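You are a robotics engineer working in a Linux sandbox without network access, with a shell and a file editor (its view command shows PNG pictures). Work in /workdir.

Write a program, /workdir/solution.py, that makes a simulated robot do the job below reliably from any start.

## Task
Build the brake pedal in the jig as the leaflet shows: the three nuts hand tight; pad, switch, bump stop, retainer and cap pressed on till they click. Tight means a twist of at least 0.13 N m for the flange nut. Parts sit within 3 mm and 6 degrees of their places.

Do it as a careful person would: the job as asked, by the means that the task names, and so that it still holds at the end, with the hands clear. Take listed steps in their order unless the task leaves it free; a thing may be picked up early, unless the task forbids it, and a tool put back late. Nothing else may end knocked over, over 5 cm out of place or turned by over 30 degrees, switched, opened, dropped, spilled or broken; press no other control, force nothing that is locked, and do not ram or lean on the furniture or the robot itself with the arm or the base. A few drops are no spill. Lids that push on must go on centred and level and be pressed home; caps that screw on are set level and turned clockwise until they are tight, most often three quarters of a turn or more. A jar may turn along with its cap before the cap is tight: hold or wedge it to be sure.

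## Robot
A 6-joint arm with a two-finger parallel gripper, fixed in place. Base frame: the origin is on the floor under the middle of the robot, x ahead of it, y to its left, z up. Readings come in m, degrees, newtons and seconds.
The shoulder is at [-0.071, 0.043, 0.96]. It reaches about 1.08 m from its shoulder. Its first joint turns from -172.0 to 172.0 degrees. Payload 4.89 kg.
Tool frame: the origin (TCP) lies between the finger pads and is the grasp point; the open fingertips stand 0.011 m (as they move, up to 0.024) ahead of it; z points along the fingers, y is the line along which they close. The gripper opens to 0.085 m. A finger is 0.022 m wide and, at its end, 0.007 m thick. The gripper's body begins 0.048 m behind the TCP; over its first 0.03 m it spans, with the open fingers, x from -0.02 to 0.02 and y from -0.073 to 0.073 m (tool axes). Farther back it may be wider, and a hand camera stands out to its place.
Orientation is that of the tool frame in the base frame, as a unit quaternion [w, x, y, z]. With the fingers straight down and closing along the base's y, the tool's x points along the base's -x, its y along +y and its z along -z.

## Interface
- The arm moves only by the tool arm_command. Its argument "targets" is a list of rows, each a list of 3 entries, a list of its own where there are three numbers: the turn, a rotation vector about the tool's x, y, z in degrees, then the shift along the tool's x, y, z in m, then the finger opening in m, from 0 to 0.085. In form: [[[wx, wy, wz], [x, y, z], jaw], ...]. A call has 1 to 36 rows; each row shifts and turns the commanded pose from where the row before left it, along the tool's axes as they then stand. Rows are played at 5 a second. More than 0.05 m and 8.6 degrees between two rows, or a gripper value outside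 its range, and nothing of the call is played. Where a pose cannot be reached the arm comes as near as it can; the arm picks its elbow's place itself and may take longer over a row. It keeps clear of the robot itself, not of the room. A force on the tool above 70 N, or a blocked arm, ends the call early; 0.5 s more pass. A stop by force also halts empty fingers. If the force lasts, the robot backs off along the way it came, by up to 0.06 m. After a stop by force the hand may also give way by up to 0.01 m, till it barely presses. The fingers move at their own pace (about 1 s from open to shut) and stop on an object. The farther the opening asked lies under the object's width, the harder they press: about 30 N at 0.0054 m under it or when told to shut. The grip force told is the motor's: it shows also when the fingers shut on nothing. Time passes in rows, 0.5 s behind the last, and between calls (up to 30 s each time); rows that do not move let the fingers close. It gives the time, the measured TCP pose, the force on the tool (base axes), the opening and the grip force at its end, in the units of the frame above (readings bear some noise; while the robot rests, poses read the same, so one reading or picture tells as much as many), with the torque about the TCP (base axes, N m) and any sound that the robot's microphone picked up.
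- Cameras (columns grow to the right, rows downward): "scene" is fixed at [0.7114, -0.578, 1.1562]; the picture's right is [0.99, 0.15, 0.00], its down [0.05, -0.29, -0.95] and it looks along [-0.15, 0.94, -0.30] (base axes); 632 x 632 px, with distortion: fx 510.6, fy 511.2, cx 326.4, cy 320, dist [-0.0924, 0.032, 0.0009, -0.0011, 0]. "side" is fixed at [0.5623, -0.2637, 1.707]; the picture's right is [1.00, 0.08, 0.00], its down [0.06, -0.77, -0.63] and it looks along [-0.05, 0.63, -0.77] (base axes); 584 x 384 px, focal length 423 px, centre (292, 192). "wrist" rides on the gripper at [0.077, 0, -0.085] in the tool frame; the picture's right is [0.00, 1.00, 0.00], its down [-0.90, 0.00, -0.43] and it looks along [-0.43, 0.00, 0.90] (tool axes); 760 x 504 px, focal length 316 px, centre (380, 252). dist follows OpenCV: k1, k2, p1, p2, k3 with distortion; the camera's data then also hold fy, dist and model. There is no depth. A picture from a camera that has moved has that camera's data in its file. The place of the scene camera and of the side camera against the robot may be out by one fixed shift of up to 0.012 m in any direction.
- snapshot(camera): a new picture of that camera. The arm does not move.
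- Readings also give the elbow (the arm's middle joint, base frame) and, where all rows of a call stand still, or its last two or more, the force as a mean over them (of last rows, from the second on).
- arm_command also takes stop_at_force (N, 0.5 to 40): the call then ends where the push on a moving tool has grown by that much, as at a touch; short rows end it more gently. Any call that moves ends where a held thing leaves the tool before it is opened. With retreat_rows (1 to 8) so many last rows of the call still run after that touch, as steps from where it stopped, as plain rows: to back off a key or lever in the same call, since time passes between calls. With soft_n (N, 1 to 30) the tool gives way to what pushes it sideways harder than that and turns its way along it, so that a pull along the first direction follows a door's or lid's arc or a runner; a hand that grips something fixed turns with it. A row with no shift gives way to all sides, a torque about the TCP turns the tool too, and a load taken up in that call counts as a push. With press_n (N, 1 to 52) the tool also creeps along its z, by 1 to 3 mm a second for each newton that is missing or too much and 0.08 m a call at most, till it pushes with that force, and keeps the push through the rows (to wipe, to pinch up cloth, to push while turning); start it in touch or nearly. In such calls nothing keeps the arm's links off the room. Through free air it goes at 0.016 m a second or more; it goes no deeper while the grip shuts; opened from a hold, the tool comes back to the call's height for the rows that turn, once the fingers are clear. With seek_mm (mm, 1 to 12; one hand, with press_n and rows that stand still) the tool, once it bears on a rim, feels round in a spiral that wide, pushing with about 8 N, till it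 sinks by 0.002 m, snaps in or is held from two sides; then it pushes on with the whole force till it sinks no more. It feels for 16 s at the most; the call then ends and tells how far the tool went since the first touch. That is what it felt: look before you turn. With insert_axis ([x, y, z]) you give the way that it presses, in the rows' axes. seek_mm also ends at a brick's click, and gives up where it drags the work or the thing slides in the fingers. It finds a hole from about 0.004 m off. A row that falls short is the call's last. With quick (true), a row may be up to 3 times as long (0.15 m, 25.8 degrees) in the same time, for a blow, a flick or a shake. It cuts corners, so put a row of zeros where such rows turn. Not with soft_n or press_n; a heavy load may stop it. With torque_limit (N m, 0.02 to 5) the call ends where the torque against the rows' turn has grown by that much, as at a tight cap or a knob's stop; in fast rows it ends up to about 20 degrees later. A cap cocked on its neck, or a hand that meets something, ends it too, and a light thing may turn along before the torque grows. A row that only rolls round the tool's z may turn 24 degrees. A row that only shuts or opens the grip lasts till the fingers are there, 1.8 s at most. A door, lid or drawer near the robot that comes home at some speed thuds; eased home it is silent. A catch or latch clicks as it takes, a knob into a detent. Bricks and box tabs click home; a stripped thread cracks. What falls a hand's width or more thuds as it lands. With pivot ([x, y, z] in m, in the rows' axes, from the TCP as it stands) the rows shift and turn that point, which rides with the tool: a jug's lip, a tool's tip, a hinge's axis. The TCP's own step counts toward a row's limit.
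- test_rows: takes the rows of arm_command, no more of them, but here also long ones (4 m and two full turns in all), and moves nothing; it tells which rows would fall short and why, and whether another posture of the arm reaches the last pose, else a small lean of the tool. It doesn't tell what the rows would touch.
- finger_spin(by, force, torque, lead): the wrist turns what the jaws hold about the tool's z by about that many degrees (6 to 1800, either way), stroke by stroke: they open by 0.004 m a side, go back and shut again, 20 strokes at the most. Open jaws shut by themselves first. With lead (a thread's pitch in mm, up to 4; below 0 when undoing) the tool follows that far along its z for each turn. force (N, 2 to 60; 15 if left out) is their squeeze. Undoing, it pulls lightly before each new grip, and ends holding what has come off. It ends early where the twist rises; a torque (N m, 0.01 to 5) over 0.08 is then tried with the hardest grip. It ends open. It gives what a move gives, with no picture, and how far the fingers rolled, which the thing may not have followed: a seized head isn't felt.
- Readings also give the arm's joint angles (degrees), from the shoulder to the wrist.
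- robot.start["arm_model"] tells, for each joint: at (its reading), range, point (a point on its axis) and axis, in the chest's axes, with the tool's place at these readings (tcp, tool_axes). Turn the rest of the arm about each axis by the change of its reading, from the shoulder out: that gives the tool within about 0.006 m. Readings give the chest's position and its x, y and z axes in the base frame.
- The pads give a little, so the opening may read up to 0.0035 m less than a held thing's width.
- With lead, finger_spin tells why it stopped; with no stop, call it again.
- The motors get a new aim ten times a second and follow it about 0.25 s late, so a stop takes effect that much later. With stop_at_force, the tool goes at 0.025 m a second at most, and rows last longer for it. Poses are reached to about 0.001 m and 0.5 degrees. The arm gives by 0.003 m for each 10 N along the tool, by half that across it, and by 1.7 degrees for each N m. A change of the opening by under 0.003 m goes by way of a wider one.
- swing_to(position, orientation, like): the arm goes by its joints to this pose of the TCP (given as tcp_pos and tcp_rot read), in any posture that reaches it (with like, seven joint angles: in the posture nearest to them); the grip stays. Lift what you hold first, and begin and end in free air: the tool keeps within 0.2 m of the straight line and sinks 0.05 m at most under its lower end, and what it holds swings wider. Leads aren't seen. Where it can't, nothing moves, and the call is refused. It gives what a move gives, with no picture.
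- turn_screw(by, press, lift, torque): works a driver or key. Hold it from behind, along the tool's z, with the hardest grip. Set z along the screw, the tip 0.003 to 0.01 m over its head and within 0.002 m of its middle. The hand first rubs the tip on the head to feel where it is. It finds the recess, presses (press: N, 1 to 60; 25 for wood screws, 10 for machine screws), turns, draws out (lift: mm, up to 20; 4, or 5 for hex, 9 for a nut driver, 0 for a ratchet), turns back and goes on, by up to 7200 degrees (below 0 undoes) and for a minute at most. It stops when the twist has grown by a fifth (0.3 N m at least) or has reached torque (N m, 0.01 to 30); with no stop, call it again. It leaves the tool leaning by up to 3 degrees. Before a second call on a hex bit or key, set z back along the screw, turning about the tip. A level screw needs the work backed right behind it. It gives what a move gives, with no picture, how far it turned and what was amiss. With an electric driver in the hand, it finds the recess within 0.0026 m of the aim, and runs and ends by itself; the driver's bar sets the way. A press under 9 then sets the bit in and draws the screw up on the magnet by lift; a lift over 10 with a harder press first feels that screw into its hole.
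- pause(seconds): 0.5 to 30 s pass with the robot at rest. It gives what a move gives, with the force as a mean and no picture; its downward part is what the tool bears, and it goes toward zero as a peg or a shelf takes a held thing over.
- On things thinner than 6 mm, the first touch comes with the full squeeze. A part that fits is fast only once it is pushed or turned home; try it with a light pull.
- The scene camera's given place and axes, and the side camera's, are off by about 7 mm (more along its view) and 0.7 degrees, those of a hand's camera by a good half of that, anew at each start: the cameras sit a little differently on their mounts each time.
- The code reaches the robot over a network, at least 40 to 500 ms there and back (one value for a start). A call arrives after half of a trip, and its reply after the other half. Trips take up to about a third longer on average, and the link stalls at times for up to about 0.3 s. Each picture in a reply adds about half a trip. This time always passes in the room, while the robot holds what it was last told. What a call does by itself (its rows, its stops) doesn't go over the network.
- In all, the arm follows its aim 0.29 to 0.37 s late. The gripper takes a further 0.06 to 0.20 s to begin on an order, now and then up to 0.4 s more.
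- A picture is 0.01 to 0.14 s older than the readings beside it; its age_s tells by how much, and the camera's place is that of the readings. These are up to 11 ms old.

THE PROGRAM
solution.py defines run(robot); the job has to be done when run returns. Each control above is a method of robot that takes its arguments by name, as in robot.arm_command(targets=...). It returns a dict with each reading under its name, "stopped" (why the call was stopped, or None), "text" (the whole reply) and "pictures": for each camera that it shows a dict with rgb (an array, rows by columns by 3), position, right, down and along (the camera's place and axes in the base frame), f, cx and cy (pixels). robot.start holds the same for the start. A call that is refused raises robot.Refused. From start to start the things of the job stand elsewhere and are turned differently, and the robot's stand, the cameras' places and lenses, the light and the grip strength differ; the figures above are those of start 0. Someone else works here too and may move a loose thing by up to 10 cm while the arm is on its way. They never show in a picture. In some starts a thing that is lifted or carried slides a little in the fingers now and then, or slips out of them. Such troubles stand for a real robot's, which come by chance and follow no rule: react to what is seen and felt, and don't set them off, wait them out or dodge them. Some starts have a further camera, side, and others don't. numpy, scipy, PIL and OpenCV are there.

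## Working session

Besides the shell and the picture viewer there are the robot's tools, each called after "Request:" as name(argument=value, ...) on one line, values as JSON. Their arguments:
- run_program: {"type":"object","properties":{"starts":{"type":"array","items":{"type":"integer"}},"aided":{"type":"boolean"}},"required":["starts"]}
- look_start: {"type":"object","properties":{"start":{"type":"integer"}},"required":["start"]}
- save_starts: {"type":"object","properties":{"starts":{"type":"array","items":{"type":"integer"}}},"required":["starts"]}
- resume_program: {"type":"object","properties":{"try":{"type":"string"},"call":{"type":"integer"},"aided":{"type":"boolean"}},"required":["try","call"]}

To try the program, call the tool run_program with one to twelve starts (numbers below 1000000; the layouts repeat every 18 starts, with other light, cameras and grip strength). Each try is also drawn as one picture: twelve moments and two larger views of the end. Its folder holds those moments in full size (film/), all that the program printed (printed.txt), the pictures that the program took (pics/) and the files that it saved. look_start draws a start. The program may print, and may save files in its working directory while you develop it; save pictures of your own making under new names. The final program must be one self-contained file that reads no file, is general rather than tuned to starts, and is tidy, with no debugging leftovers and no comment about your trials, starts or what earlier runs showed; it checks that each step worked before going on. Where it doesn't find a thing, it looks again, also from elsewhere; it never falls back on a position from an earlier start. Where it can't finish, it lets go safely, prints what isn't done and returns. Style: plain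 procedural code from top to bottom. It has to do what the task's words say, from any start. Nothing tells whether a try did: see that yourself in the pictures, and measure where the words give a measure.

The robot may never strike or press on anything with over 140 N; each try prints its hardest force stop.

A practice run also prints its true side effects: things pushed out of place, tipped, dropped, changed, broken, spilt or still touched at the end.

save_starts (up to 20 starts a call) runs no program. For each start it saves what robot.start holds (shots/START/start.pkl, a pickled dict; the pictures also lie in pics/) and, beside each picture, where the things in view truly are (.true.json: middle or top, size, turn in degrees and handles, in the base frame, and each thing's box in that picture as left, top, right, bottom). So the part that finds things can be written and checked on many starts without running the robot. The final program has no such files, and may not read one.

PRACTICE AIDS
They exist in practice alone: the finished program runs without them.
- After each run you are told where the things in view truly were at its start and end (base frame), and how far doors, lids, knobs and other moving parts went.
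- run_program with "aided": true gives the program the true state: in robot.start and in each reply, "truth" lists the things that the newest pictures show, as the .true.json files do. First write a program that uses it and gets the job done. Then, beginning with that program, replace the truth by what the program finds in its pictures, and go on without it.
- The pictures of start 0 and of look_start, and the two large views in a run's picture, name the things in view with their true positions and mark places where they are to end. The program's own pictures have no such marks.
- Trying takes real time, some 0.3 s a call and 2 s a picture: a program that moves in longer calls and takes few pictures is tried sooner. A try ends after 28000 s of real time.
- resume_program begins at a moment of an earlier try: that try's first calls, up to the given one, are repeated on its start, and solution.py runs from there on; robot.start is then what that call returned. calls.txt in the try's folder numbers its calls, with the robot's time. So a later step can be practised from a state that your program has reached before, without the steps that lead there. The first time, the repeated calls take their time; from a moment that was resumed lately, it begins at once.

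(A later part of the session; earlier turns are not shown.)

```bash
cd /workdir/dev; cat p11_build.py
```

```text
# ---------------------------------------------------------------- the steps

def face_pad(rig, pad):
    """Tells the pad's front from its back by the ribs; False if the pad is gone."""
    views = close_views(rig, pad.frame[:3, 3], 190, yaw_of(pad.frame) + np.array([90, 270]), 22)
    if not check_part(rig, pad, views):
        return False
    eyes = [apply(inv(pad.frame), view.camera[:3, 3]) for view in views]
    slant, view = max(zip([y / z for _, y, z in eyes], views), key=lambda entry: abs(entry[0]))
    x, z = np.meshgrid(np.arange(-19, 19.1, 0.5), np.arange(14, 34, 2))
    face = apply(pad.frame, np.dstack([x, np.full_like(x, 8 * np.sign(slant)), z]))
    steps = np.diff(sample(view.image, project(view, face)).mean((0, 2)))
    ribs = abs(np.mean(steps * np.exp(2j * np.pi * x[0, 1:] / RIB_PITCH)))
    say('pad ribs', slant, ribs)
    if (ribs > 0.25) == (slant > 0):
        pad.frame = pad.frame @ pose(0, 0.8, 0, 180)
    return True


def next_part(rig, job):
    """The loose part for this step that lies nearest to its place, after a search if one has gone missing."""
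    parts = [part for part in rig.parts if part.name == job.name and not part.fitted]
    missing = [part for part in parts if part.frame is None]
    if missing:
        look_again(rig, missing[0], place_of(rig, job))
    known = [part for part in parts if part.frame is not None]
    if not known:
        raise Trouble(f"the {job.name} was not found")
    return min(known, key=lambda part: gap(part.frame, place_of(rig, job)))


def plan_grip(rig, job, part):
    """A grip for the part, and whether it suits the part's place. If not, it serves to put the part aside."""
    tilt = tilt_of(part.frame)
    if tilt < 5 or tilt < 35 and part.name != "washer":
        grips = plain_grips(part.name, LEANS.get(part.name, STEEP)) if tilt < 5 else slanted_grips(part)
        grip = choose_grip(rig, part, grips, place_of(rig, job), job.drop)
        if grip:
            return grip, True
    grip = None
    if tilt < 45:
        grip = choose_grip(rig, part, pinches(part) if part.name == "washer" else plain_grips(part.name, ANY_LEAN))
    return grip or choose_grip(rig, part, (rolling_grips if part.name in WAISTS else righting_grips)(part)), False


def fetch(rig, job, part):
    """Picks up a part in a grip that suits its place. False if it was missed, or lay awkwardly and was put down anew."""
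    part.seen = middle_of(part.name, part.frame)
    say('part at', rel(rig, part.frame), tilt_of(part.frame))
    grip = None
    if part.name != "pad" or tilt_of(part.frame) > 15 or face_pad(rig, part):
        grip, suits = plan_grip(rig, job, part)
    if grip is None:
        say('NO GRIP')
        part.frame = None
        return False
    say('grip', suits, {a: b for a, b in vars(grip).items() if a not in ('tool', 'rest')}, yaw_of(grip.tool), tilt_of(part.frame @ grip.tool @ DOWN))
    if not grasp(rig, part, grip):
        say('MISSED')
        part.failed.append(part.frame @ grip.tool)
        part.frame = None
        return False
    say('held', rig.width, rig.reply['grip_force'])
    lift(rig)
    if not suits:
        put_aside(rig)
    return suits


def insert(rig, job):
    """Brings the carried part into its place and gives its pose there; None if it had to be put aside."""
    for _ in range(3):
        goal = bring_over(rig, job)
        if goal is not None and feed(rig, job, goal):
            return goal
        say('FEED FAILED')
        lift(rig)
        if goal is None:
            break
    part = rig.carried
    put_aside(rig)
    part.frame = None
    return None


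def clicked(rig):
    return [sound for sound in rig.heard if sound in ("snap", "pop")][-1:] == ["snap"]


def press_on_top(rig, part, goal):
    """Presses on the top of a part with the shut fingers till it clicks."""
    top = goal @ pose(0, 0, KINDS[part.name].height + tip_reach(0))
    room, hand = surroundings(rig, top[:3, 3], part), hand_points(0)
    tools = [top @ pose(yaw=yaw) @ DOWN for yaw in range(0, 360, 15)]
    tool = max(tools, key=lambda tool: reachable(tool) * (2 + clearance(room, tool, hand) - abs(arm_posture(tool)[1]) / 180))
    rig.jaw = 0.0
    travel(rig, pose(z=22) @ tool)
    settle(rig, pose(z=22) @ tool, 1.0)
    lower_to(rig, pose(z=-4) @ tool, 5.0, 1.5)
    for force in (20, 35, 50):
        if rig.stopped and not clicked(rig):
            press(rig, force, 6)
    say('top press', rig.tool[2, 3] - tool[2, 3], rig.heard)
    lift(rig)


def click_home(rig, part, goal):
    """Presses the carried part on, in the grip and if need be from above; tells whether it clicked."""
    for force in (12, 17, 22):
        if not clicked(rig):
            press(rig, force, 5)
            say('pressed', force, offset_from(rig, goal), rig.heard)
    let_go(rig)
    lift(rig)
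    if not clicked(rig):
        press_on_top(rig, part, goal)
    return clicked(rig)


def tighten(rig, goal):
    """Spins the nut down its thread; tells whether it came tight on its seat."""
    rig.carried = None
    for _ in range(9):
        stopped = take_reading(rig, rig.robot.finger_spin(by=1800, lead=1.5, torque=0.25))["stopped"]
        say('spun', offset_from(rig, goal), stopped)
        if stopped:
            break
    tight = "torque" in str(stopped) and offset_from(rig, goal)[2] < 5.5
    rig.jaw = rig.width
    lift(rig)
    return tight


def in_place(rig, part, goal):
    """Whether the part shows at its goal: from where the hand is, or else from round about."""
    solids, others = KINDS[part.name].solids, things(rig, part)

    def shows(views):
        seen = fit(views, solids, goal, (1, 1, 1, 1, 1, 2), others)
        say('IN PLACE', part.name, untwist(inv(goal) @ seen), agreement(views, solids, seen, others))
        return np.linalg.norm(seen[:3, 3] - goal[:3, 3]) < 3 and agreement(views, solids, seen, others)[0] > 0.3

    return shows([look(rig)]) or shows(views_round(rig, middle_of(part.name, goal), 190))


def make_fast(rig, job, part, goal):
    """Finishes the step with the part on its seat and takes the hand away; tells whether the part is fast."""
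    if job.finish == "click":
        return click_home(rig, part, goal)
    if job.finish == "screw":
        return tighten(rig, goal)
    let_go(rig)
    lift(rig)
    return True


def free_hand(rig):
    """Gets the hand empty and above the work after a mishap."""
    try:
        if rig.carried:
            check_hold(rig)
        lift(rig)
        if rig.carried:
            put_aside(rig)
    except Slipped:
        part = rig.carried
        part.seen = middle_of(part.name, rig.tool @ rig.held)
        say('SLIPPED', part.name, rel(rig, rig.tool))
        let_go(rig)
        lift(rig)
        checkpoint(rig, f'slip{NCALL[0]}')


def lies_at(part, goal):
    return any(np.linalg.norm((part.frame - like)[:3, 3]) < 2.5 and turn_between(part.frame, like) < 5
               for like in goals_like(part.name, goal))


def try_step(rig, job):
    """One attempt at a step of the leaflet; tells whether the part is now in its place and fast."""
    part, goal, fast = next_part(rig, job), place_of(rig, job), True
    if job.finish != "rest" or not lies_at(part, goal):
        if not fetch(rig, job, part):
            return False
        rig.heard = []
        goal = insert(rig, job)
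        if goal is None:
            return False
        fast = make_fast(rig, job, part, goal)
    part.frame = place_of(rig, job) if job.base == "arm" else goal
    part.fitted = fast and in_place(rig, part, goal)
    if not part.fitted:
        if job.finish == "screw":
            raise Trouble("a nut did not come tight on its seat")
        part.seen, part.frame = middle_of(part.name, goal), None
    return part.fitted


def do_step(rig, job):
    """Does one step, beginning anew if the part is missed, slips away or does not end in its place."""
    for _ in range(14):
        try:
            if try_step(rig, job):
                return
        except Mishap:
            say('MISHAP', traceback.format_exc()[-300:])
            free_hand(rig)
    raise Trouble(f"the {job.name} could not be fitted")


def withdraw(rig):
    """Puts down what the hand still holds and takes the hand well clear of the work."""
    free_hand(rig)
    polar = to_polar(rig.tool)
    move(rig, pose(z=40) @ rig.tool, from_polar([480, polar[1], 1120, 0, 0, polar[5]]))
```

```bash
cd /workdir/dev; cat p04_motion.py p07_room.py p10_insert.py
```

```text
# ---------------------------------------------------------------- moving the arm

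SHOULDER = np.array([60.0, 0.0, 960.0])    # where the arm's first two axes meet
OPEN = 85.0


class Trouble(Exception):
    """A step did not go as it should."""


class Mishap(Trouble):
    """A move was cut short; the step can be begun anew."""


class Slipped(Mishap):
    """The carried part has left the fingers."""


def arm_posture(tool):
    """For a tool pose: the first joint's angle, the wrist's roll, the arm's stretch and the wrist's three joints."""
    centre = tool[:3, 3] - 242 * tool[:3, 2]
    x, y, _ = centre - SHOULDER
    swing = np.arctan2(y, x) - np.arcsin(134 / max(np.hypot(x, y), 135))
    side = np.array([-np.sin(swing), np.cos(swing), 0])
    link = np.cross(tool[:3, 2], side)
    link /= np.linalg.norm(link)
    joints = np.array([centre, centre - 100 * link, centre - 100 * link - 134 * side])
    roll = np.degrees(np.arctan2(link @ tool[:3, 1], -link @ tool[:3, 0]))
    return np.degrees(swing), roll, np.linalg.norm(joints[2] - SHOULDER), joints


def reachable(tool):
    _, roll, stretch, _ = arm_posture(tool)
    return abs(roll) < 168 and 200 < stretch < 805


def outward(point):
    """The level direction from the arm's foot to a point."""
    return np.r_[point[:2] - SHOULDER[:2], 0] / np.hypot(*(point[:2] - SHOULDER[:2]))


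def turned_about(point, turn):
    return pose(*point) @ twist([0, 0, 0, *turn]) @ pose(*-np.asarray(point))


def leaned_into_reach(tool, point):
    """The tool pose, leaned outward about the point as far as the arm needs."""
    for lean in range(0, 60, 3):
        leaned = turned_about(point, lean * np.cross(outward(point), [0, 0, 1])) @ tool
        if arm_posture(leaned)[2] < 795:
            break
    return leaned


def to_polar(tool):
    """A tool pose as radius, bearing, height, lean (two numbers) and a yaw that never crosses the wrist's stop."""
    x, y, _ = tool[:3, 3] - SHOULDER
    axis = np.cross((tool @ DOWN)[2, :3], [0, 0, 1])
    lean = axis / max(np.linalg.norm(axis), 1e-9) * tilt_of(tool @ DOWN)
    swing, roll, _, _ = arm_posture(tool)
    yaw = yaw_of(tool @ DOWN @ twist([0, 0, 0, *-lean]))
    return np.array([np.hypot(x, y), np.arctan2(y, x), tool[2, 3], *lean[:2], swing - roll + wrap(yaw - swing + roll)])


def from_polar(polar):
    radius, bearing, z, lean_x, lean_y, yaw = polar
    x, y = SHOULDER[:2] + radius * np.array([np.cos(bearing), np.sin(bearing)])
    return pose(x, y, z, yaw) @ twist([0, 0, 0, lean_x, lean_y, 0]) @ DOWN


def path(start, goal, step=45.0):
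    """Tool poses from start to goal, each one row from the last, setting off and arriving gently."""
    a, b = to_polar(start), to_polar(goal)
    change = b - a
    length = np.linalg.norm([change[0], change[1] * max(a[0], b[0]), change[2]])
    count = int(np.ceil(max(length / step, (np.hypot(*change[3:5]) + abs(change[5])) / min(8.0, step / 4), 1)))
    speeds = np.ones(count) if count < 3 else np.r_[0.3, 0.7, np.ones(count - 1), 0.7, 0.3]
    return [from_polar(a + change * share) for share in np.cumsum(speeds) / speeds.sum()]


def take_reading(rig, reply):
    w, x, y, z = reply["tcp_rot"]
    rig.tool = np.eye(4)
    rig.tool[:3, :3] = Rotation.from_quat([x, y, z, w]).as_matrix()
    rig.tool[:3, 3] = np.array(reply["tcp_pos"]) * 1000
    rig.width = reply["grip_width"] * 1000
    rig.force = np.array(reply["wrist_force"])
    rig.reply = reply
    rig.heard += re.findall("snap|pop|crack|thud", str(reply.get("heard")))
    return reply


def check_hold(rig):
    """Raises Slipped if the fingers have lost their load."""
    if rig.reply["grip_force"] < 1:
        take_reading(rig, rig.robot.pause(seconds=1.5))
    if rig.reply["grip_force"] < 1 or rig.width < 0.6 * rig.grip.width:
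        raise Slipped(f"the {rig.carried.name} slipped out of the fingers")


def play(rig, frames, **options):
    """Moves the tool through these poses; gives the reason if that was cut short."""
    steps = [untwist(inv(a) @ b) for a, b in zip([rig.tool, *frames], frames)]
    rows = [[step[3:].tolist(), (step[:3] / 1000).tolist(), rig.jaw / 1000] for step in steps]
    for first in range(0, len(rows), 36):
        stopped = take_reading(rig, rig.robot.arm_command(targets=rows[first:first + 36], **options))["stopped"]
        if rig.carried:
            check_hold(rig)
        if stopped:
            return stopped
    return None


def move(rig, *goals, step=45.0):
    """A free move through the goals. It is taken up again after the stop that tells of a lost load."""
    for _ in range(3):
        frames = []
        for goal in goals:
            frames += path(frames[-1] if frames else rig.tool, goal, step)
        stopped = play(rig, frames)
        if "left the tool" not in str(stopped):
            break
    if stopped:
        raise Mishap(f"a free move was stopped: {stopped}")


def settle(rig, goal, within=0.5, point=(0, 0, 0)):
    """Works the tool onto the goal, and above all a point that rides with it, as closely as the arm allows."""
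    for _ in range(6):
        off = apply(goal, point) - apply(rig.tool, point)
        if np.hypot(*rig.force[:2]) > 4:
            break
        if turn_between(rig.tool, goal) > 0.5:
            move(rig, goal)
        elif np.hypot(*off[:2]) > within or abs(off[2]) > max(within, 0.7):
            move(rig, pose(*off) @ rig.tool)
        else:
            break


def set_jaw(rig, opening):
    rig.jaw = float(np.clip(opening, 0, OPEN))
    play(rig, [rig.tool])


def look(rig):
    """A new view of the hand camera."""
    picture = rig.robot.snapshot(camera="wrist")["pictures"]["wrist"]
    return make_view(picture, pose(*rig.bias) @ picture_pose(picture) @ inv(CAMERA), rig.mount, rig.width)


def looking_at(point, yaw, distance, lean=(0, 0)):
    """The tool pose in which the camera has the point in the clear part of its picture."""
    tool = twist([*point, *lean, 0]) @ pose(yaw=yaw) @ DOWN @ pose(0.15 * distance - 77, 0, 85 - distance)
    return leaned_into_reach(tool, np.asarray(point, float))


def make_rig(robot):
    """The record of the robot's state and of all that it knows about the bench."""
    rig = SimpleNamespace(robot=robot, mount=CAMERA, jaw=OPEN, parts=[], carried=None, held=None, heard=[],
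                          surveys=0)
    take_reading(rig, robot.start)
    rig.bias = (rig.tool - picture_pose(robot.start["pictures"]["wrist"]) @ inv(CAMERA))[:3, 3]
    return rig


# ---------------------------------------------------------------- room for the hand

MARGINS = (0.5, 1.5, 3, 5, 8)
MAP_SIZE = 900
CLEAR_HEIGHT = 128    # above the bench: higher than the finished pedal
BENCH_FRONT = -215    # in the jig's frame, as is the back of the bench with its boxes
BACK_OF_BENCH = [box(-600, 900, 345, 700, 0, 160, spacing=200), box(-600, 900, 470, 700, 0, 900, spacing=200)]
LEAFLET_ROOM = [box(-212, 212, y, 175, 0, min(1.74 * y + 16, 266), spacing=200) for y in range(-3, 150, 6)]


def hand_points(jaw):
    """Points all over the hand, in the tool's frame."""
    points = []
    for k, block in enumerate(hand_blocks(jaw)):
        spacing = 3 if k < 4 else 6 if k < 15 else 9
        x, y, z = (np.linspace(low, high, int((high - low) / spacing) + 2) for low, high in block.reshape(3, 2))
        grid = np.stack(np.meshgrid(x, y, z[::-1][::2 if k < 15 else 3]), -1).reshape(-1, 3)
        outside = (grid[:, 2] == z[-1]) | np.isin(grid[:, 0], x[[0, -1]]) | np.isin(grid[:, 1], y[[0, -1]])
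        points.append(grid[outside] + [0, 0, 0 if k < 2 else 1])
    return np.vstack(points)


def height_map(standing, corner, floor):
    """How high the things stand, in cells of 1 mm from the corner on."""
    shapes = []
    for solids, frame in standing:
        for solid in solids:
            placed = frame @ solid.at
            points = apply(placed, solid.edges[:, :3])
            if placed[2, 2] < 0.999:
                shapes.append((points[:, 2].max(), cv2.convexHull(points[:, :2].astype(np.float32))[:, 0]))
            elif solid.profile is None:
                shapes.append((points[:, 2].max(), solid.outline @ placed[:2, :2].T + placed[:2, 3]))
            else:
                shapes += [(placed[2, 3] + z, circle(*placed[:2, 3], radius)) for radius, z in solid.profile]
    top = np.full((MAP_SIZE, MAP_SIZE), floor, np.float32)
    for z, outline in sorted(shapes, key=lambda shape: shape[0]):
        cv2.fillPoly(top, [np.round((outline - corner) * 16).astype(np.int32)], float(z), shift=4)
    return top


def surroundings(rig, centre, part, with_part=False):
    """Height maps round the centre, one for each margin by which things other than the part are widened."""
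    corner = centre[:2] - MAP_SIZE / 2
    standing = [thing for thing in things(rig, part) if thing[0] is not LEAFLET]
    top = height_map(standing + [(BACK_OF_BENCH, rig.jig), (LEAFLET_ROOM, rig.leaflet)], corner, rig.jig[2, 3])
    own = height_map([(KINDS[part.name].solids, part.frame)] if with_part else [], corner, 0)
    discs = [cv2.getStructuringElement(cv2.MORPH_ELLIPSE, (2 * int(margin) + 1,) * 2) for margin in MARGINS]
    return SimpleNamespace(corner=corner, tops=[np.maximum(cv2.dilate(top, disc), own) for disc in discs])


def clearance(room, tool, hand):
    """The widest margin with which the hand (as points) and the wrist can come straight down to this pose."""
    joints = arm_posture(tool)[3]
    wrist = [joints + offset for offset in np.c_[np.vstack([circle(0, 0, 60, 8), [(0, 0)]]), np.full(9, -65)]]
    points = np.vstack([apply(tool, hand), *wrist])
    columns, rows = np.clip(np.round(points[:, :2] - room.corner), 0, MAP_SIZE - 1).astype(int).T
    return max([0] + [margin for margin, top in zip(MARGINS, room.tops) if (points[:, 2] > top[rows, columns]).all()])


def moving_points(rig):
    """The hand and what it carries, in the tool's frame."""
    points = hand_points(rig.width)[::5]
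    return np.vstack([points, apply(rig.held, KINDS[rig.carried.name].points[::3])]) if rig.carried else points


def raised(rig, tool, points):
    """The tool pose, lifted till the points that ride with it are above all that stands on the bench."""
    return pose(z=max(0, rig.jig[2, 3] + CLEAR_HEIGHT - apply(tool, points)[:, 2].min())) @ tool


def travel(rig, goal):
    """Goes up, across and down to the goal, keeping within reach and away from the leaflet."""
    points = moving_points(rig)
    start, end = raised(rig, rig.tool, points), raised(rig, goal, points)

    def free(tool):
        x, y, z = apply(inv(rig.leaflet) @ tool, points).T
        return arm_posture(tool)[2] < 808 and not ((np.abs(x) < 230) & (z < 280) & (y > z / 1.74 - 20)).any()

    def drawn_in(tool):
        polar = to_polar(tool)
        return from_polar([min(polar[0], 600), *polar[1:]])

    if gap(rig.tool, goal) < 6 and turn_between(rig.tool, goal) < 6:
        stops = []
    elif all(free(tool) for tool in path(start, end)):
        stops = [start, end]
    else:
        stops = [start, drawn_in(start), drawn_in(end), end]
    move(rig, *stops, goal, step=35.0 if rig.carried else 48.0)


# ---------------------------------------------------------------- putting a part in its place

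def step(name, base, place, gates, finish="rest", drop=0):
    """place: in the base part's frame; gates: the heights above it at which the part must find its way onto
    something; drop: how high it is let go, where the hand cannot follow it."""
    return SimpleNamespace(name=name, base=base, place=pose(*place), gates=gates, finish=finish, drop=drop)


STEPS = [
    step("housing", "jig", (0, 0, RAIL_TOP), (11,)),
    step("washer", "housing", (*PIVOT, 6), (85, 55.5), drop=20),
    step("lower bush", "housing", (*PIVOT, 8), (83, 53.5), drop=8),
    step("bump stop", "housing", (*PEG, 6), (15,), "click"),
    step("switch", "housing", (*BLADE, 6), (14,), "click"),
    step("arm", "housing", (*PIVOT, 12), (79, 21, 11)),
    step("upper bush", "housing", (*PIVOT, 26), (65, 35.5), drop=2),
    step("rod", "arm", (*ARM_PIN, 17), (31, 20)),
    step("sleeve", "housing", (*PIVOT, 42), (49, 19.5)),
    step("retainer", "arm", (*ARM_PIN, 27), (10,), "click"),
    step("spacer", "housing", (*LEFT_STUD, 6), (76,)),
    step("spacer", "housing", (*RIGHT_STUD, 6), (76,)),
    step("spring", "housing", (*PIVOT, 42, 1.0), (49, 15)),
    step("washer", "housing", (*PIVOT, 57), (34, 4.5), drop=2),
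    step("cover", "housing", (*PIVOT, 61), (30, 21)),
    step("nut", "housing", (*LEFT_STUD, 67), (15,), "screw"),
    step("nut", "housing", (*RIGHT_STUD, 67), (15,), "screw"),
    step("nut", "housing", (*PIVOT, 67), (24,), "screw"),
    step("pad", "arm", (246.7, -44, 0), (46,), "click"),
    step("cap", "housing", (*PIVOT, 82), (9,), "click"),
]


def place_of(rig, job):
    return (rig.jig if job.base == "jig" else named(rig, job.base).frame) @ job.place


def assembly(rig):
    """The jig with all that is fitted in it, as one model in the base frame."""
    members = [(KINDS[part.name].solids, part.frame) for part in rig.parts if part.fitted]
    return [SimpleNamespace(**{**vars(solid), "at": frame @ solid.at, "centre": apply(frame, solid.centre)})
            for solids, frame in [(JIG, rig.jig), *members] for solid in solids]


def pose_in_hand(rig, view, others):
    """Where a view shows the carried part, which may have slid or turned in the fingers, and how clearly."""
    solids = KINDS[rig.carried.name].solids
    pads = view.tool @ pose(z=tip_reach(rig.grip.width) - 6)

    def trial(start, handicap):
        frame = fit([view], solids, start, (1, 0.3, 1.0 if handicap else 0.6, 1, 2, 2), others, pads)
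        return frame, agreement([view], solids, frame, others)[0] - handicap

    def slid(frame, lengths):
        return [trial(pose(z=-length) @ frame, 0.05) for length in lengths]

    def swung(frame, turns):
        return [trial(pads @ twist([0, 0, 0, *turn]) @ inv(pads) @ frame, 0.05) for turn in turns]

    expected = view.tool @ rig.held
    offers = [trial(expected, 0)] + slid(expected, (2.5, 5, 7.5, 10, 13, 16))
    if max(score for _, score in offers) < 0.55:
        turns = np.array([(0, 4, 0), (0, 9, 0), (0, 0, 4), (9, 0, 0), (17, 0, 0)])
        offers += swung(expected, np.vstack([turns, -turns]))
    for _ in range(3):
        frame, score = max(offers, key=lambda offer: offer[1])
        if score < 0.6:
            offers += slid(frame, (-3, 0, 3)) + swung(frame, 3 * np.vstack([np.eye(3), -np.eye(3)]))
        if max(score for _, score in offers) < score + 0.02:
            break
    return max(offers, key=lambda offer: offer[1])


def sight(rig, job, goal):
    """Looks at the carried part over its goal: corrects how it is held and gives the goal as it is seen.
    Gives None if the part sits too badly in the fingers for this step."""
    view, solids, built = look(rig), KINDS[rig.carried.name].solids, [(assembly(rig), np.eye(4))]
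    frame, score = pose_in_hand(rig, view, built)
    slid = apply(inv(view.tool), frame[:3, 3])[2] - inv(rig.grip.tool)[2, 3]
    say('  held moved', untwist(inv(view.tool) @ frame @ inv(rig.held)), (score, slid))
    if score < 0.47:
        return None
    rig.held = inv(view.tool) @ frame
    if slid > 3 and job.finish != "rest":
        return None
    shift = fit([view], *built[0], (1, 1, 0.1, 0.02, 0.02, 0.2), [(solids, frame)], pose(*goal[:3, 3]))
    if job.base == "arm":
        arm = named(rig, "arm")
        others = [(thing, shift @ at) for thing, at in things(rig, arm)] + [(solids, frame)]
        seen = fit([view], ARM, shift @ arm.frame, (0.3, 0.3, 0.05, 0.02, 0.02, 1.5), others)
        say('  arm moved', untwist(inv(shift @ arm.frame) @ seen), agreement([view], ARM, seen, others))
        shift, arm.frame = seen @ inv(arm.frame), inv(shift) @ seen
    say('  goal moved', untwist(pose(*-goal[:3, 3]) @ shift @ pose(*goal[:3, 3])))
    return shift @ goal


def hold_over(rig, goal, height, within=0.4):
    settle(rig, pose(z=height) @ goal @ inv(rig.held), within, rig.held[:3, 3])


def offset_from(rig, goal):
    """How the carried part stands against the goal: its shift and its turn about the upright."""
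    frame = rig.tool @ rig.held
    return np.r_[frame[:3, 3] - goal[:3, 3], wrap(yaw_of(frame) - yaw_of(goal))]


def bring_over(rig, job):
    """Carries the part to just above its place; gives the pose in which it is to end, or None if it cannot go on."""
    goal = place_of(rig, job)
    room = surroundings(rig, goal[:3, 3], rig.carried)
    held = SimpleNamespace(tool=inv(rig.held), width=rig.grip.width)
    worth, goal = best_placing(rig, room, held, goals_like(job.name, goal), job.drop)
    if goal is None:
        return None
    say('placing', worth, rel(rig, goal))
    tool = pose(z=job.gates[0] + 8) @ goal @ inv(rig.held)
    travel(rig, pose(z=14) @ tool)
    lower_to(rig, tool, 5.0, 4.0)
    if rig.stopped:
        move(rig, pose(z=6) @ rig.tool)
    return sight(rig, job, goal)


def next_aim(goal, misses, lever):
    """The pose near the goal at which the opening most likely lies, after these misses."""
    x, y, yaw = np.mgrid[-3:3.1:0.2, -3:3.1:0.2, -1.5:1.6:0.25]
    chance = np.exp(-0.5 * ((x ** 2 + y ** 2) / 0.8 ** 2 + (yaw / 0.5) ** 2))
    for miss in misses:
        apart = (x - miss[0]) ** 2 + (y - miss[1]) ** 2 + (lever * np.radians(yaw - miss[3])) ** 2
        chance *= 1 - 0.8 * np.exp(-0.5 * apart / 0.55 ** 2)
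    best = np.unravel_index(chance.argmax(), chance.shape)
    return pose(x[best], y[best]) @ goal @ pose(yaw=yaw[best])


def sink(rig, aim, height, pace, force=5.0):
    """Lowers the carried part, giving way to what pushes it sideways, till it is at this height or bears."""
    for _ in range(4):
        lower_to(rig, pose(z=height) @ aim @ inv(rig.held), force, pace)
        pushed = np.hypot(*rig.force[:2]) > 3
        if pushed:
            move(rig, pose(*0.13 * rig.force[:2]) @ rig.tool)
            aim = pose(*offset_from(rig, aim)[:2]) @ aim
        if not (rig.stopped and pushed):
            break
    return aim


def press(rig, force, rows=3, **options):
    """Pushes straight down with this force."""
    play(rig, [rig.tool] * rows, press_n=force, insert_axis=(-rig.tool[2, :3]).tolist(), **options)


def pass_gate(rig, job, goal, gate):
    """Works the part past a height at which it may meet a rim; gives the aim with which it passed, or None."""
    aim, misses = goal, []
    if offset_from(rig, goal)[2] < gate - 3.5:
        return aim
    if offset_from(rig, goal)[2] > gate + 8:
        aim = sink(rig, aim, gate + 3, 2.5)
    height = min(gate + 2.5, offset_from(rig, goal)[2]) if not rig.stopped else offset_from(rig, goal)[2] + 1.5
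    for attempt in range(9):
        hold_over(rig, aim, height)
        aim = sink(rig, aim, max(gate - 4.5, job.drop), 1.0)
        offset = offset_from(rig, goal)
        say('  gate', gate, offset, bool(rig.stopped))
        if not rig.stopped or offset[2] < gate - 3.5:
            return aim
        if attempt % 3 == 1:
            press(rig, 6, seek_mm=2.5)
            say('  seek', offset_from(rig, goal))
            if offset_from(rig, goal)[2] < min(gate - 3.5, offset[2] - 2.5):
                return pose(*offset_from(rig, aim)[:2]) @ aim
        misses.append(offset)
        aim, height = next_aim(goal, misses, 60 if job.name in ("housing", "cover", "pad") else 0), offset[2] + 1.8
    return None


def feed(rig, job, goal):
    """Lowers the carried part through its gates onto its seat."""
    rig.stopped = None
    for gate in job.gates:
        goal = pass_gate(rig, job, goal, gate)
        if goal is None:
            return False
    if job.finish != "screw" and offset_from(rig, goal)[2] > job.drop + 7:
        goal = sink(rig, goal, job.drop or 4, 2.5)
    if job.drop:
        return True
    sink(rig, goal, -4, 1.0)
    if job.finish == "rest" and offset_from(rig, goal)[2] > 1.5:
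        press(rig, 8, 5)
    say('  fed', offset_from(rig, goal), rig.force)
    return job.finish != "rest" or offset_from(rig, goal)[2] < 2.5
```

```bash
cd /workdir/dev; cat p06_parts.py p09_survey.py p05_find.py
```

```text
# ---------------------------------------------------------------- finding the parts

def kind(solids, count, size, colour, period=0, middle=(0, 0), tips=()):
    """size: the least and greatest length of its footprint; period: the turn that repeats it (0 if it is round);
    tips: the turns about its x and y by which it can come to lie otherwise than upright."""
    points = np.vstack([apply(solid.at, solid.edges[:, :3]) for solid in solids])
    height = points[:, 2].max()
    middle = np.array([*middle, height / 2])
    rests = []
    for tip in [(0, 0), *tips]:
        lying = twist([0, 0, 0, *tip, 0]) @ pose(*-middle)
        lying = pose(z=-apply(lying, points)[:, 2].min()) @ lying
        rests.append((lying, 360 if 0 < tilt_of(lying) < 179 else period))
    spread = np.linalg.norm((points - middle)[:, :2], axis=1)
    return SimpleNamespace(solids=solids, count=count, size=size, colour=np.array(colour, float), period=period,
                           middle=middle, points=points, height=height, rests=rests, span=spread.max(),
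                           bulk=1.3 * np.median(spread))


SIDE, OVER, FRONT, BACK = (0, 90), (0, 180), (90, 0), (-90, 0)

# Colours are given against the bench's: the log of brightness, of red over green and of blue over green.
KINDS = {
    "housing": kind(HOUSING, 1, (130, 420), (-1.05, 0, 0.06), 360, (25, 8)),
    "cover": kind(COVER, 1, (130, 420), (-0.95, 0, 0.06), 360, (25, 20)),
    "arm": kind(ARM, 1, (70, 420), (-0.5, 0.03, -0.03), 360, (131, -18),
                tips=((-20, 4), (-90, 3), (89, -12), (-136, 20))),
    "rack": kind(RACK, 1, (40, 200), (0.15, 0, 0.02), 180),
    "rod": kind(ROD, 1, (60, 200), (-0.2, 0, 0.03), 360, (0, 45), tips=((-5, 90),)),
    "pad": kind(PAD, 1, (50, 200), (-1.4, 0, 0), 360, tips=(FRONT, BACK, SIDE, (0, -90), OVER)),
    "switch": kind(SWITCH, 1, (20, 100), (0, 0, 0.04), 360, tips=(SIDE, (0, -90), FRONT, (-62, 0), OVER)),
    "spring": kind(SPRING, 1, (14, 120), (-0.15, 0, 0.03), 360, tips=((84, 32),)),
    "spacer": kind(SPACER, 2, (10, 110), (-0.45, 0.15, -0.36), tips=(SIDE,)),
    "bump stop": kind(BUMP_STOP, 1, (10, 90), (-0.8, 1.0, -0.07), tips=(SIDE, OVER)),
    "retainer": kind(RETAINER, 1, (10, 90), (-0.27, 0.17, -1.0), tips=(SIDE, OVER)),
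    "sleeve": kind(SLEEVE, 1, (10, 90), (-0.8, -0.55, 0), tips=(SIDE,)),
    "cap": kind(CAP, 1, (10, 90), (-0.6, -0.78, -0.5), tips=(SIDE, OVER)),
    "lower bush": kind(LOWER_BUSH, 1, (14, 80), (0, 0, -0.05), tips=((0, 113), OVER)),
    "upper bush": kind(UPPER_BUSH, 1, (14, 80), (0.28, 0, 0), tips=((0, 67), OVER)),
    "nut": kind(NUT, 3, (12, 80), (-0.18, 0, 0.04), 60, tips=((0, 104), OVER)),
    "washer": kind(WASHER, 2, (14, 80), (0, 0, 0.03), tips=(SIDE,)),
}
CELL = 2.0    # of the map of the bench, which lies in the jig's frame
MAP_CELLS = np.meshgrid(np.arange(-500, 800, CELL), np.arange(-260, 340, CELL))


def tone(colours, bench):
    """Colours against the bench's, as in KINDS."""
    logs = np.log((colours + 4.0) / (bench + 4.0))
    return np.stack([logs.mean(-1), logs[..., 0] - logs[..., 1], logs[..., 2] - logs[..., 1]], -1)


def not_bench(view):
    """The part of a picture that does not look like bare bench."""
    tones = tone(cv2.GaussianBlur(view.rgb, (0, 0), 1).astype(np.float32), view.bench.astype(np.float32))
    busy = (view.strength > 4 * view.grain) | (tones[..., 0] < -0.6) | (np.abs(tones[..., 1:]).max(2) > 0.16)
    busy = cv2.morphologyEx(busy.astype(np.uint8), cv2.MORPH_CLOSE, np.ones((7, 7), np.uint8))
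    _, labels, stats, _ = cv2.connectedComponentsWithStats(1 - busy, connectivity=4)
    return (busy | (stats[:, 4] < 1200)[labels]).astype(np.uint8)


def poll(views, grid, masks, marks):
    """For each point of a grid: in how many views it shows outside their masks, and in how many of these it is marked."""
    seen, votes = np.zeros(grid.shape[:2]), np.zeros(grid.shape[:2])
    for view, mask, marked in zip(views, masks, marks):
        pixels = project(view, grid)
        rays = grid - view.camera[:3, 3]
        shows = np.hypot(rays[..., 0], rays[..., 1]) < -1.25 * rays[..., 2]
        shows &= sample(cv2.dilate(mask, np.ones((7, 7), np.uint8)), pixels) == 0
        shows[shows] = in_sight(view, grid[shows])
        seen += shows
        votes += shows * sample(marked, pixels)
    return seen, votes


def footprints(rig, views, known):
    """Where something stands on the bench in most of the views: a list of point sets. Known things are left out."""
    x, y = MAP_CELLS
    grid = apply(rig.jig, np.dstack([x, y, np.full_like(x, 3)]))
    seen, votes = poll(views, grid, [silhouette(view, known) for view in views], map(not_bench, views))
    busy = (seen > 1) & (votes > 0.6 * seen)
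    bench = np.zeros(x.shape, np.uint8)
    for cells in blobs(cv2.erode(((seen > 1) & (votes == 0)).astype(np.uint8), np.ones((3, 3), np.uint8)), 1500):
        if np.abs(x[0, cells[:, 0]] - 115).min() < 560:
            bench[cells[:, 1], cells[:, 0]] = 1
    if bench.any():
        cv2.fillConvexPoly(bench, cv2.convexHull(cv2.findNonZero(bench)), 1)
    standing = cv2.morphologyEx(bench * busy, cv2.MORPH_OPEN, np.ones((3, 3), np.uint8))
    return [grid[cells[:, 1], cells[:, 0]] for cells in blobs(standing, 14)]


def views_of(views, points, most=4):
    """Those views that show most of the points, and the steepest of these first."""
    def worth(view):
        ray = points.mean(0) - view.camera[:3, 3]
        return in_sight(view, points).mean() ** 3 * -ray[2] / (ray @ ray)
    worths = np.array([worth(view) for view in views])
    return [views[k] for k in np.argsort(-worths)[:most] if worths[k] > 0.15 * worths.max()]


def colour_of(views, name, frame, others):
    """The tone of the picture inside a part's outline, where nothing stands before it."""
    tones = [np.zeros((0, 3))]
    for view in views:
        pixels = np.argwhere(cv2.erode(silhouette(view, [(KINDS[name].solids, frame)]), np.ones((2, 2), np.uint8)))
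        rows, columns = pixels[::len(pixels) // 150 + 1].T
        points = ground(view, np.c_[columns, rows], middle_of(name, frame)[2])
        shows = in_sight(view, points) & ~hidden(points, view.camera[:3, 3], others)
        tones.append(tone(view.rgb[rows[shows], columns[shows]], view.bench))
    tones = np.vstack(tones)
    return np.median(tones, 0) if len(tones) else np.full(3, 9.0)


def colour_match(name, colour):
    wanted = KINDS[name].colour
    off = (colour - wanted) / (np.array([0.35, 0.1, 0.1]) + 0.4 * np.abs(wanted))
    return np.exp(-0.125 * off @ off)


def likeness(views, name, frame, others):
    """How well a part at this pose explains the views, by its edges and its colour (0 to 1)."""
    solids = KINDS[name].solids
    score, shown = agreement(views, solids, frame, others)
    share = shown / max(sum(len(seen_edges(view, solids, frame)[0]) for view in views), 1)
    return score * min(1, 1.6 * share) * colour_match(name, colour_of(views, name, frame, others))


def middle_of(name, frame):
    return apply(frame, KINDS[name].middle)


def match(views, name, rest, centre, radius, others):
    """The pose near the centre at which a part of this kind, lying so, fits the views best, and how well."""
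    sort, (lying, period) = KINDS[name], rest
    turn = np.clip(250 / sort.span, 4, 15)
    best, best_score = None, -1.0
    for view in views[:2]:
        frame = scan(view, sort.solids, pose(*centre) @ lying, radius, np.arange(0, period or 1, turn), about=sort.middle)
        if period:
            frame = scan(view, sort.solids, frame, 3 + radius / 10, np.arange(-3, 4) * turn / 4, about=sort.middle)
        frame = fit(views, sort.solids, frame, LEVEL, others, about=pose(*middle_of(name, frame)))
        score = likeness(views, name, frame, others)
        if score > best_score:
            best, best_score = frame, score
        if not 0.2 < score < 0.55:
            break
    return best, best_score


def named(rig, name):
    return next(part for part in rig.parts if part.name == name)


def things(rig, but=None):
    """All that is known to stand on the bench or in the jig, as pairs of (solids, pose)."""
    known = [(KINDS[part.name].solids, part.frame) for part in rig.parts if part is not but and part.frame is not None]
    return [(JIG, rig.jig), (LEAFLET, rig.leaflet), *known]


def identify(rig, views, parts):
    """Gives those of the parts a pose that the views show standing on the bench."""
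    known = things(rig)
    offers = []
    for points in footprints(rig, views, known):
        (x, y), radius = cv2.minEnclosingCircle(points[:, :2].astype(np.float32))
        points = points[::len(points) // 60 + 1] + [0, 0, 3]
        best = views_of(views, points)
        colour = np.median(np.vstack([tone(sample(view.rgb, project(view, points)[None])[0], view.bench)
                                      for view in best]), 0)
        for name in {part.name for part in parts}:
            smallest, largest = KINDS[name].size
            if len(best) > 1 and smallest <= 2 * radius <= largest and colour_match(name, colour) > 0.5:
                reach = {"rack": 45, "spring": radius, "arm": max(40, 160 - radius)}.get(name, max(10, 0.6 * radius))
                offers.append((*match(best, name, KINDS[name].rests[0], (x, y, rig.jig[2, 3]), reach, known), name))
    taken = []
    for frame, score, name in sorted(offers, key=lambda offer: (offer[2] != "rack", -offer[1])):
        waiting = [part for part in parts if part.name == name and part.frame is None]
        outline = cv2.convexHull(apply(frame, KINDS[name].points)[:, :2].astype(np.float32))
        centre = middle_of(name, frame)[:2]
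        free = all(cv2.pointPolygonTest(other, centre, False) < 0 and np.hypot(*centre - at) > 12 for other, at in taken)
        if score > 0.3 and waiting and free:
            waiting[0].frame = frame
            taken.append((outline if name not in ("arm", "spring") else outline[:1], centre))


# ---------------------------------------------------------------- the survey

def feel_bench(rig):
    """The bench's height, from a touch of the shut fingers on the jig's plate."""
    rig.jaw = 0.0
    plate = rig.jig @ pose(205, 15, 12 + tip_reach(0), 90) @ DOWN
    move(rig, pose(z=110) @ plate, pose(z=8) @ plate)
    lower_to(rig, pose(z=-6) @ plate, 4.0)
    height = rig.tool[2, 3] - tip_reach(0) - 12
    touched = rig.stopped
    rig.jaw = OPEN
    move(rig, pose(z=110) @ plate)
    if not touched:
        raise Trouble("the jig's plate was not felt")
    return height


def find_leaflet(rig, views):
    """The pose of the leaflet that stands behind the jig."""
    frame = scan(views[0], LEAFLET, rig.jig @ pose(115, 230, 0), 160, range(-16, 17, 2))
    frame = scan(views[0], LEAFLET, frame, 20, (-1, 0, 1))
    return fit(views, LEAFLET, frame, LEVEL, blurs=(4, 2.5, 1.5))


def survey(rig):
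    """Views of the whole bench, each place from at least two sides. Every other survey is made from other stations."""
    if rig.surveys % 2:
        stations = [(x, 30, 0) for x in (-300, -110, 80, 270, 460, 640)]
        stations += [(x, y, 90) for y, xs in ((170, (600, 330, 0, -290)), (-80, (-290, 0, 300, 570))) for x in xs]
    else:
        stations = [(x, y, 90) for y, xs in ((140, (-200, 150, 500)), (-110, (500, 150, -200))) for x in xs]
        stations += [(x, 30, 180) for x in (-280, -50, 180, 410, 620)]
    rig.surveys += 1
    rig.jaw = OPEN
    views = []
    for x, y, yaw in stations:
        travel(rig, looking_at(apply(rig.jig, [x, y, 0]), yaw_of(rig.jig) + yaw, 335))
        views.append(look(rig))
    return views


def close_views(rig, point, distance, yaws, slant=0):
    """Views of a point with the hand turned to each yaw and leaned towards the camera's side by the slant, or as
    nearly so as room and reach allow."""
    room, hand = surroundings(rig, point, None), hand_points(OPEN)
    rig.jaw = OPEN
    views = []
    for yaw in yaws:
        tools = (looking_at(point, yaw + turn, distance + more, apply(pose(yaw=yaw + turn), [0, -slant, 0])[:2])
                 for more in range(0, 250, 30) for turn in (0, 15, -15, 30, -30))
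        tool = next((tool for tool in tools if within_reach(rig, tool, 25) and clearance(room, pose(z=-10) @ tool, hand) > 5),
                    None)
        if tool is not None:
            travel(rig, tool)
            views.append(look(rig))
    return views or [look(rig)]


def views_round(rig, point, distance, slant=0):
    return close_views(rig, point, distance, np.degrees(to_polar(pose(*point) @ DOWN)[1]) + np.array([-100, 0, 100]), slant)


def lost(rig):
    return [part for part in rig.parts if part.frame is None]


def find_washers(rig):
    """Finds washers in the rack: on a bar, leaning against one or lying between them."""
    rack = named(rig, "rack")
    if rack.frame is None:
        return
    views = close_views(rig, rack.frame[:3, 3], 200, yaw_of(rig.jig) + np.array([180, 90, 0]))
    if not check_part(rig, rack, views):
        rack.seen, rack.frame = rack.frame[:3, 3], None
        return
    starts = [(pose(x, 0, BAR_TOP), 5) for x in BARS] + [(pose(z=RACK_FLOOR), 13)]
    for tilt in np.outer((-1, 1), (18.5, 20, 22, 24, 26, 29, 32, 35)).ravel():
        sine, cosine = np.sin(np.radians(tilt)), np.cos(np.radians(tilt))
        out = np.sign(tilt) * (4 + ((BAR_TOP - RACK_FLOOR) / abs(sine) - 12.9) * cosine)
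        starts += [(twist([x + out, 0, RACK_FLOOR + 12.9 * abs(sine), 0, tilt, 0]), 1.5) for x in BARS]
    others, offers = things(rig), []
    for start, play_room in starts:
        for y in (-12, 0, 12):
            frame = scan(views[0], WASHER, rack.frame @ pose(y=y) @ start, max(8, play_room))
            frame = fit(views, WASHER, frame, LEVEL[:5] + (0,), others)
            if abs((inv(rack.frame) @ frame)[0, 3] - start[0, 3]) < play_room:
                offers.append((agreement(views, WASHER, frame, others)[0], frame))
    for score, frame in sorted(offers, key=lambda offer: -offer[0]):
        waiting = [part for part in lost(rig) if part.name == "washer"]
        if score > 0.4 and waiting and all(gap(frame, other) > 18 for solids, other in things(rig) if solids is WASHER):
            say('washer', untwist(inv(rack.frame) @ frame), score)
            waiting[0].frame = frame


def flat_tops(rig):
    """The level plates on which a fallen part can lie, lowest first, each as (solid, pose)."""
    plates = [(JIG[0], rig.jig), (JIG[1], rig.jig)]
    for name, solid in (("housing", HOUSING[0]), ("cover", COVER[0]), ("arm", ARM[1]), ("rack", RACK[0])):
        frame = named(rig, name).frame
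        if frame is not None and tilt_of(frame) < 3:
            plates.append((solid, frame))
    return sorted(plates, key=lambda plate: plate[1][2, 3] + plate[0].high[2])


def level_at(rig, point):
    """The height of the bench, or of the topmost plate, at a point."""
    level = rig.jig[2, 3]
    for solid, frame in flat_tops(rig):
        if cv2.pointPolygonTest(solid.outline.astype(np.float32), apply(inv(frame), [*point[:2], frame[2, 3]])[:2], False) > 0:
            level = frame[2, 3] + solid.high[2]
    return level


def unexplained(rig, view):
    """The view with only those edges that belong to no known thing."""
    known, expected = things(rig), np.zeros_like(view.field)
    for solids, frame in known:
        for point, pixel, (x, y) in zip(*seen_edges(view, solids, frame, known)):
            half = np.array([-y, x]) * 2.2 * view.f / np.linalg.norm(point - view.camera[:3, 3])
            cv2.line(expected, *np.round([pixel - half, pixel + half]).astype(int).tolist(), (x * x - y * y, 2 * x * y), 4)
    new = (view.field * expected).sum(2) <= 0.5 * np.linalg.norm(view.field, axis=2)
    return SimpleNamespace(**{**vars(view), "field": view.field * new[..., None], "strength": view.strength * new})


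def strange_spots(rig, views, size):
    """The places on the bench and the plates where the views show most edges, within patches of this size."""
    x, y = MAP_CELLS
    heights = np.zeros(x.shape, np.float32)
    for solid, frame in flat_tops(rig):
        corners = apply(inv(rig.jig) @ frame, np.c_[solid.outline, np.full(len(solid.outline), solid.high[2])])
        cv2.fillPoly(heights, [np.round((corners[:, :2] - [x.min(), y.min()]) / CELL).astype(np.int32)], corners[0, 2])
    grid = apply(rig.jig, np.dstack([x, y, heights + 4]))
    standing = [([solid], frame) for solids, frame in things(rig) for solid in solids
                if apply(frame @ solid.at, solid.edges[:, :3])[:, 2].max() > level_at(rig, apply(frame, solid.centre)) + 1]
    marks = [np.clip(view.strength / (2 * view.grain) - 1, 0, 1).astype(np.float32) for view in views]
    seen, votes = poll(views, grid, [silhouette(view, standing) for view in views], marks)
    density = ndimage.gaussian_filter(votes / np.maximum(seen, 2) * (y > BENCH_FRONT), size / CELL / 2)
    peaks = (density == ndimage.maximum_filter(density, int(size / CELL) + 1)) & (density > 0.01)
    return grid[peaks][np.argsort(-density[peaks])]


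def odds_of(name, frame):
    """A weight for a way of lying: a fallen part seldom comes to rest with its middle high up."""
    sort = KINDS[name]
    height = middle_of(name, frame)[2] - apply(frame, sort.points)[:, 2].min()
    return min(1.0, min(middle_of(name, lying)[2] for lying, _ in sort.rests) / height) ** 0.1


def lying_at(rig, name, views, point, radius):
    """The best of the ways in which a part can lie on the ground near this point, and how well it fits."""
    others, offers = things(rig), []
    for level in {level_at(rig, near) for near in [point, *circle(*point[:2], 0.6 * radius, 8)]}:
        for rest in KINDS[name].rests:
            frame, score = match(views, name, rest, (*point[:2], level), radius, others)
            borne = level == level_at(rig, middle_of(name, frame))
            offers.append((frame, score * odds_of(name, frame) * (1 if borne else 0.75)))
    return max(offers, key=lambda offer: offer[1])


def aslant(rig, name, views, first):
    """The pose near the first that fits best if the part may lean on something, and how well it fits."""
    sort, others, best = KINDS[name], things(rig), (first, 0.0)
    for turn in (20, 15, 8):
        about = pose(*middle_of(name, best[0]))
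        moves = [np.zeros(6), np.eye(6)[2] * 5] + [np.r_[0, 0, 3, *tip, 0] for tip in circle(0, 0, turn, 6)]
        for start in [about @ twist(each) @ inv(about) @ best[0] for each in moves]:
            frame = fit(views, sort.solids, start, (10, 10, 10, 15, 15, 15), others, about, (3.5, 2.5, 1.5, 1.0, 0.7))
            sunk = rig.jig[2, 3] - apply(frame, sort.points)[:, 2].min()
            if sunk > 1:
                frame = fit(views, sort.solids, pose(z=sunk) @ frame, LEVEL, others, about, (1.5, 1.0, 0.7))
            score = likeness(views, name, frame, others) * odds_of(name, frame)
            if score > best[1] and frame[2, :3] @ first[2, :3] > 0.6:
                best = frame, score
    return best


def comb(rig, part, views):
    """Poses at which the views may show the part, lying anyhow: clear ones at once, then the likeliest of the rest."""
    views, bulk, offers = [unexplained(rig, view) for view in views], KINDS[part.name].bulk, []
    spots = strange_spots(rig, views, max(bulk, 14))[:40]
    if part.seen is not None:
        spots = spots[np.argsort(np.arange(len(spots)) + np.hypot(*(spots - part.seen)[:, :2].T) / 12)]
    for spot in spots[:8 * len(views)]:
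        best = views_of(views, spot + np.c_[circle(0, 0, bulk, 8), np.zeros(8)], 3)
        if len(best) > 1:
            frame, score = lying_at(rig, part.name, best, spot, 10 + 0.6 * bulk)
            if score > 0.35:
                yield frame
            elif score > 0.12:
                offers.append((frame, score))
    yield from [frame for frame, _ in sorted(offers, key=lambda offer: -offer[1])[:3]]


def examine(rig, part, guess):
    """Looks closely at what may be the part; gives the pose in which it lies there, and how well that fits."""
    centre, span = middle_of(part.name, guess), KINDS[part.name].span
    views = [unexplained(rig, view) for view in views_round(rig, centre, 150 + span, 15)]
    if len(views) < 2:
        return guess, 0.0
    frame, score = lying_at(rig, part.name, views, centre, 8 + 0.1 * span)
    say('examined', part.name, rel(rig, frame), tilt_of(frame), score)
    if score < 0.7:
        leaning, leaning_score = aslant(rig, part.name, views, frame if score > 0.3 else guess)
        say('  aslant', rel(rig, leaning), tilt_of(leaning), leaning_score)
        differs = np.linalg.norm(leaning[2, :3] - frame[2, :3]) > 0.09 or abs(leaning[2, 3] - frame[2, 3]) > 3
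        if leaning_score > score + 0.07:
            return leaning if differs else frame, leaning_score - 0.05
    return frame, score


def look_again(rig, part, goal):
    """Looks for a part that is not where it was: round its last place first, then all over the bench."""
    offers = [(None, 0.0)]
    if part.seen is not None and np.hypot(*(part.seen - middle_of(part.name, goal))[:2]) < 15:
        offers.append(examine(rig, part, pose(z=3) @ goal))
    for search in range(0 if part.seen is not None else 1, 3):
        if part.name == "washer":
            find_washers(rig)
        if part.frame is not None:
            return
        views = survey(rig) if search else views_round(rig, np.r_[part.seen[:2], rig.jig[2, 3]], 260)
        if search:
            identify(rig, views, [other for other in lost(rig) if other.name not in (part.name, "washer")])
        for guess in islice(comb(rig, part, views), 6):
            if all(frame is None or gap(frame, guess) > 3 for frame, _ in offers):
                offers.append(examine(rig, part, guess))
            if offers[-1][1] > 0.5:
                break
        frame, score = max(offers, key=lambda offer: offer[1])
        if score > 0.4 - 0.05 * search:
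            part.frame = frame
            return


def prepare(rig):
    """Finds the jig, the leaflet and the parts."""
    rig.jig, overview = find_jig(rig)
    views = calibrate(rig)
    rig.leaflet = find_leaflet(rig, [overview])
    views += survey(rig)
    rig.leaflet = fit(views, LEAFLET, rig.leaflet, LEVEL, blurs=(4, 2.5, 1.5))
    rig.parts = [SimpleNamespace(name=name, frame=None, seen=None, fitted=False, failed=[])
                 for name in KINDS for _ in range(KINDS[name].count)]
    identify(rig, views, [part for part in rig.parts if part.name != "washer"])
    find_washers(rig)


# ---------------------------------------------------------------- finding the jig

BENCH = 740.0    # about where the bench top is; the views of the jig tell it exactly
LEVEL = (20, 20, 0.01, 0.01, 0.01, 10)    # how a thing that stands on the bench may be off


def blobs(mask, smallest, largest=np.inf):
    """The pixels of each patch of a mask, largest patch first."""
    count, labels, stats, _ = cv2.connectedComponentsWithStats(mask.astype(np.uint8))
    order = [k for k in 1 + np.argsort(-stats[1:, 4]) if smallest <= stats[k, 4] <= largest]
    return [np.argwhere(labels == k)[:, ::-1] for k in order]


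def jig_in(view):
    """The jig's pose in a view from high up, found by its blue posts, and how well it fits."""
    red, green, blue = np.moveaxis(view.rgb.astype(float), 2, 0)
    patches = blobs(0.75 * blue > np.maximum(red, green) + 5, 25, 2500)
    places = [ground(view, pixels.mean(0), BENCH + 37) for pixels in patches]
    best, best_score = None, 0.0
    for x, y, _ in [place for place in places if np.hypot(*place[:2]) < 1050][:6]:
        frame = scan(view, JIG, pose(x - 137, y, BENCH), 36, range(0, 360, 5), about=(137, 0, 0))
        frame = fit([view], JIG, frame, (20, 20, 10, 0.01, 0.01, 10))
        score, count = agreement([view], JIG, frame)
        if count > 200 and score > best_score:
            best, best_score = frame, score
    return best, best_score


def find_jig(rig):
    """Looks round from high up till the jig shows, then from right above it."""
    first = np.degrees(to_polar(rig.tool)[1])
    for radius in (600, 480, 700):
        for bearing in sorted(np.clip(first + np.array([0, -35, 35, -70, 70, -105, 105]), -120, 140),
                              key=lambda angle: abs(angle - first)):
            move(rig, from_polar([radius, np.radians(bearing), 1200, 0, 0, bearing]))
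            jig, score = jig_in(look(rig))
            if score > 0.25:
                move(rig, looking_at(apply(jig, [115, 60, 0]), yaw_of(jig) + 90, 520))
                view = look(rig)
                jig, score = jig_in(view)
                if score > 0.35:
                    return jig, view
    raise Trouble("the jig was not found")


def calibrate(rig):
    """Views the jig from several sides and feels its height, to learn its pose and how the camera sits on the hand."""
    views, targets, start = [], [], rig.jig

    def solve(height, doubt):
        def misfit(unknowns):
            errors = [(unknowns - np.eye(10)[2] * (height - start[2, 3])) / [20, 20, doubt, 5, 5, 5, 5, 0.7, 0.7, 0.7]]
            rig.jig, rig.mount = start @ pose(*unknowns[:4]), CAMERA @ twist(unknowns[4:])
            for each, (model_points, found) in zip(views, targets):
                each.camera = each.tool @ rig.mount
                errors.append((project(each, apply(rig.jig, model_points)) - found).ravel())
            return np.concatenate(errors)
        misfit(optimize.least_squares(misfit, np.zeros(10)).x)

    stations = [(60, 90, 260, (0, 0)), (150, 0, 215, (0, -20)), (170, -90, 225, (22, 0)), (50, 180, 215, (0, 20)),
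                (30, 90, 195, (0, 0))]
    for x, yaw, distance, lean in stations:
        move(rig, looking_at(apply(rig.jig, [x, 0, 15]), yaw_of(rig.jig) + yaw, distance, rig.jig[:2, :2] @ lean))
        view = look(rig)
        seen = scan(view, JIG, rig.jig, 16, (-2, -1, 0, 1, 2))
        seen = fit([view], JIG, seen, (10, 10, 10, 2, 2, 2), blurs=(3.5, 2.5, 1.5, 1.0, 0.7, 0.7))
        if agreement([view], JIG, seen)[0] > 0.3:
            points, pixels, _ = seen_edges(view, JIG, seen)
            views.append(view)
            targets.append((apply(inv(seen), points[::8]), pixels[::8]))
            solve(start[2, 3], 20)
    if len(views) < 4:
        raise Trouble("the jig was not seen well enough")
    solve(feel_bench(rig), 0.01)
    return views
```

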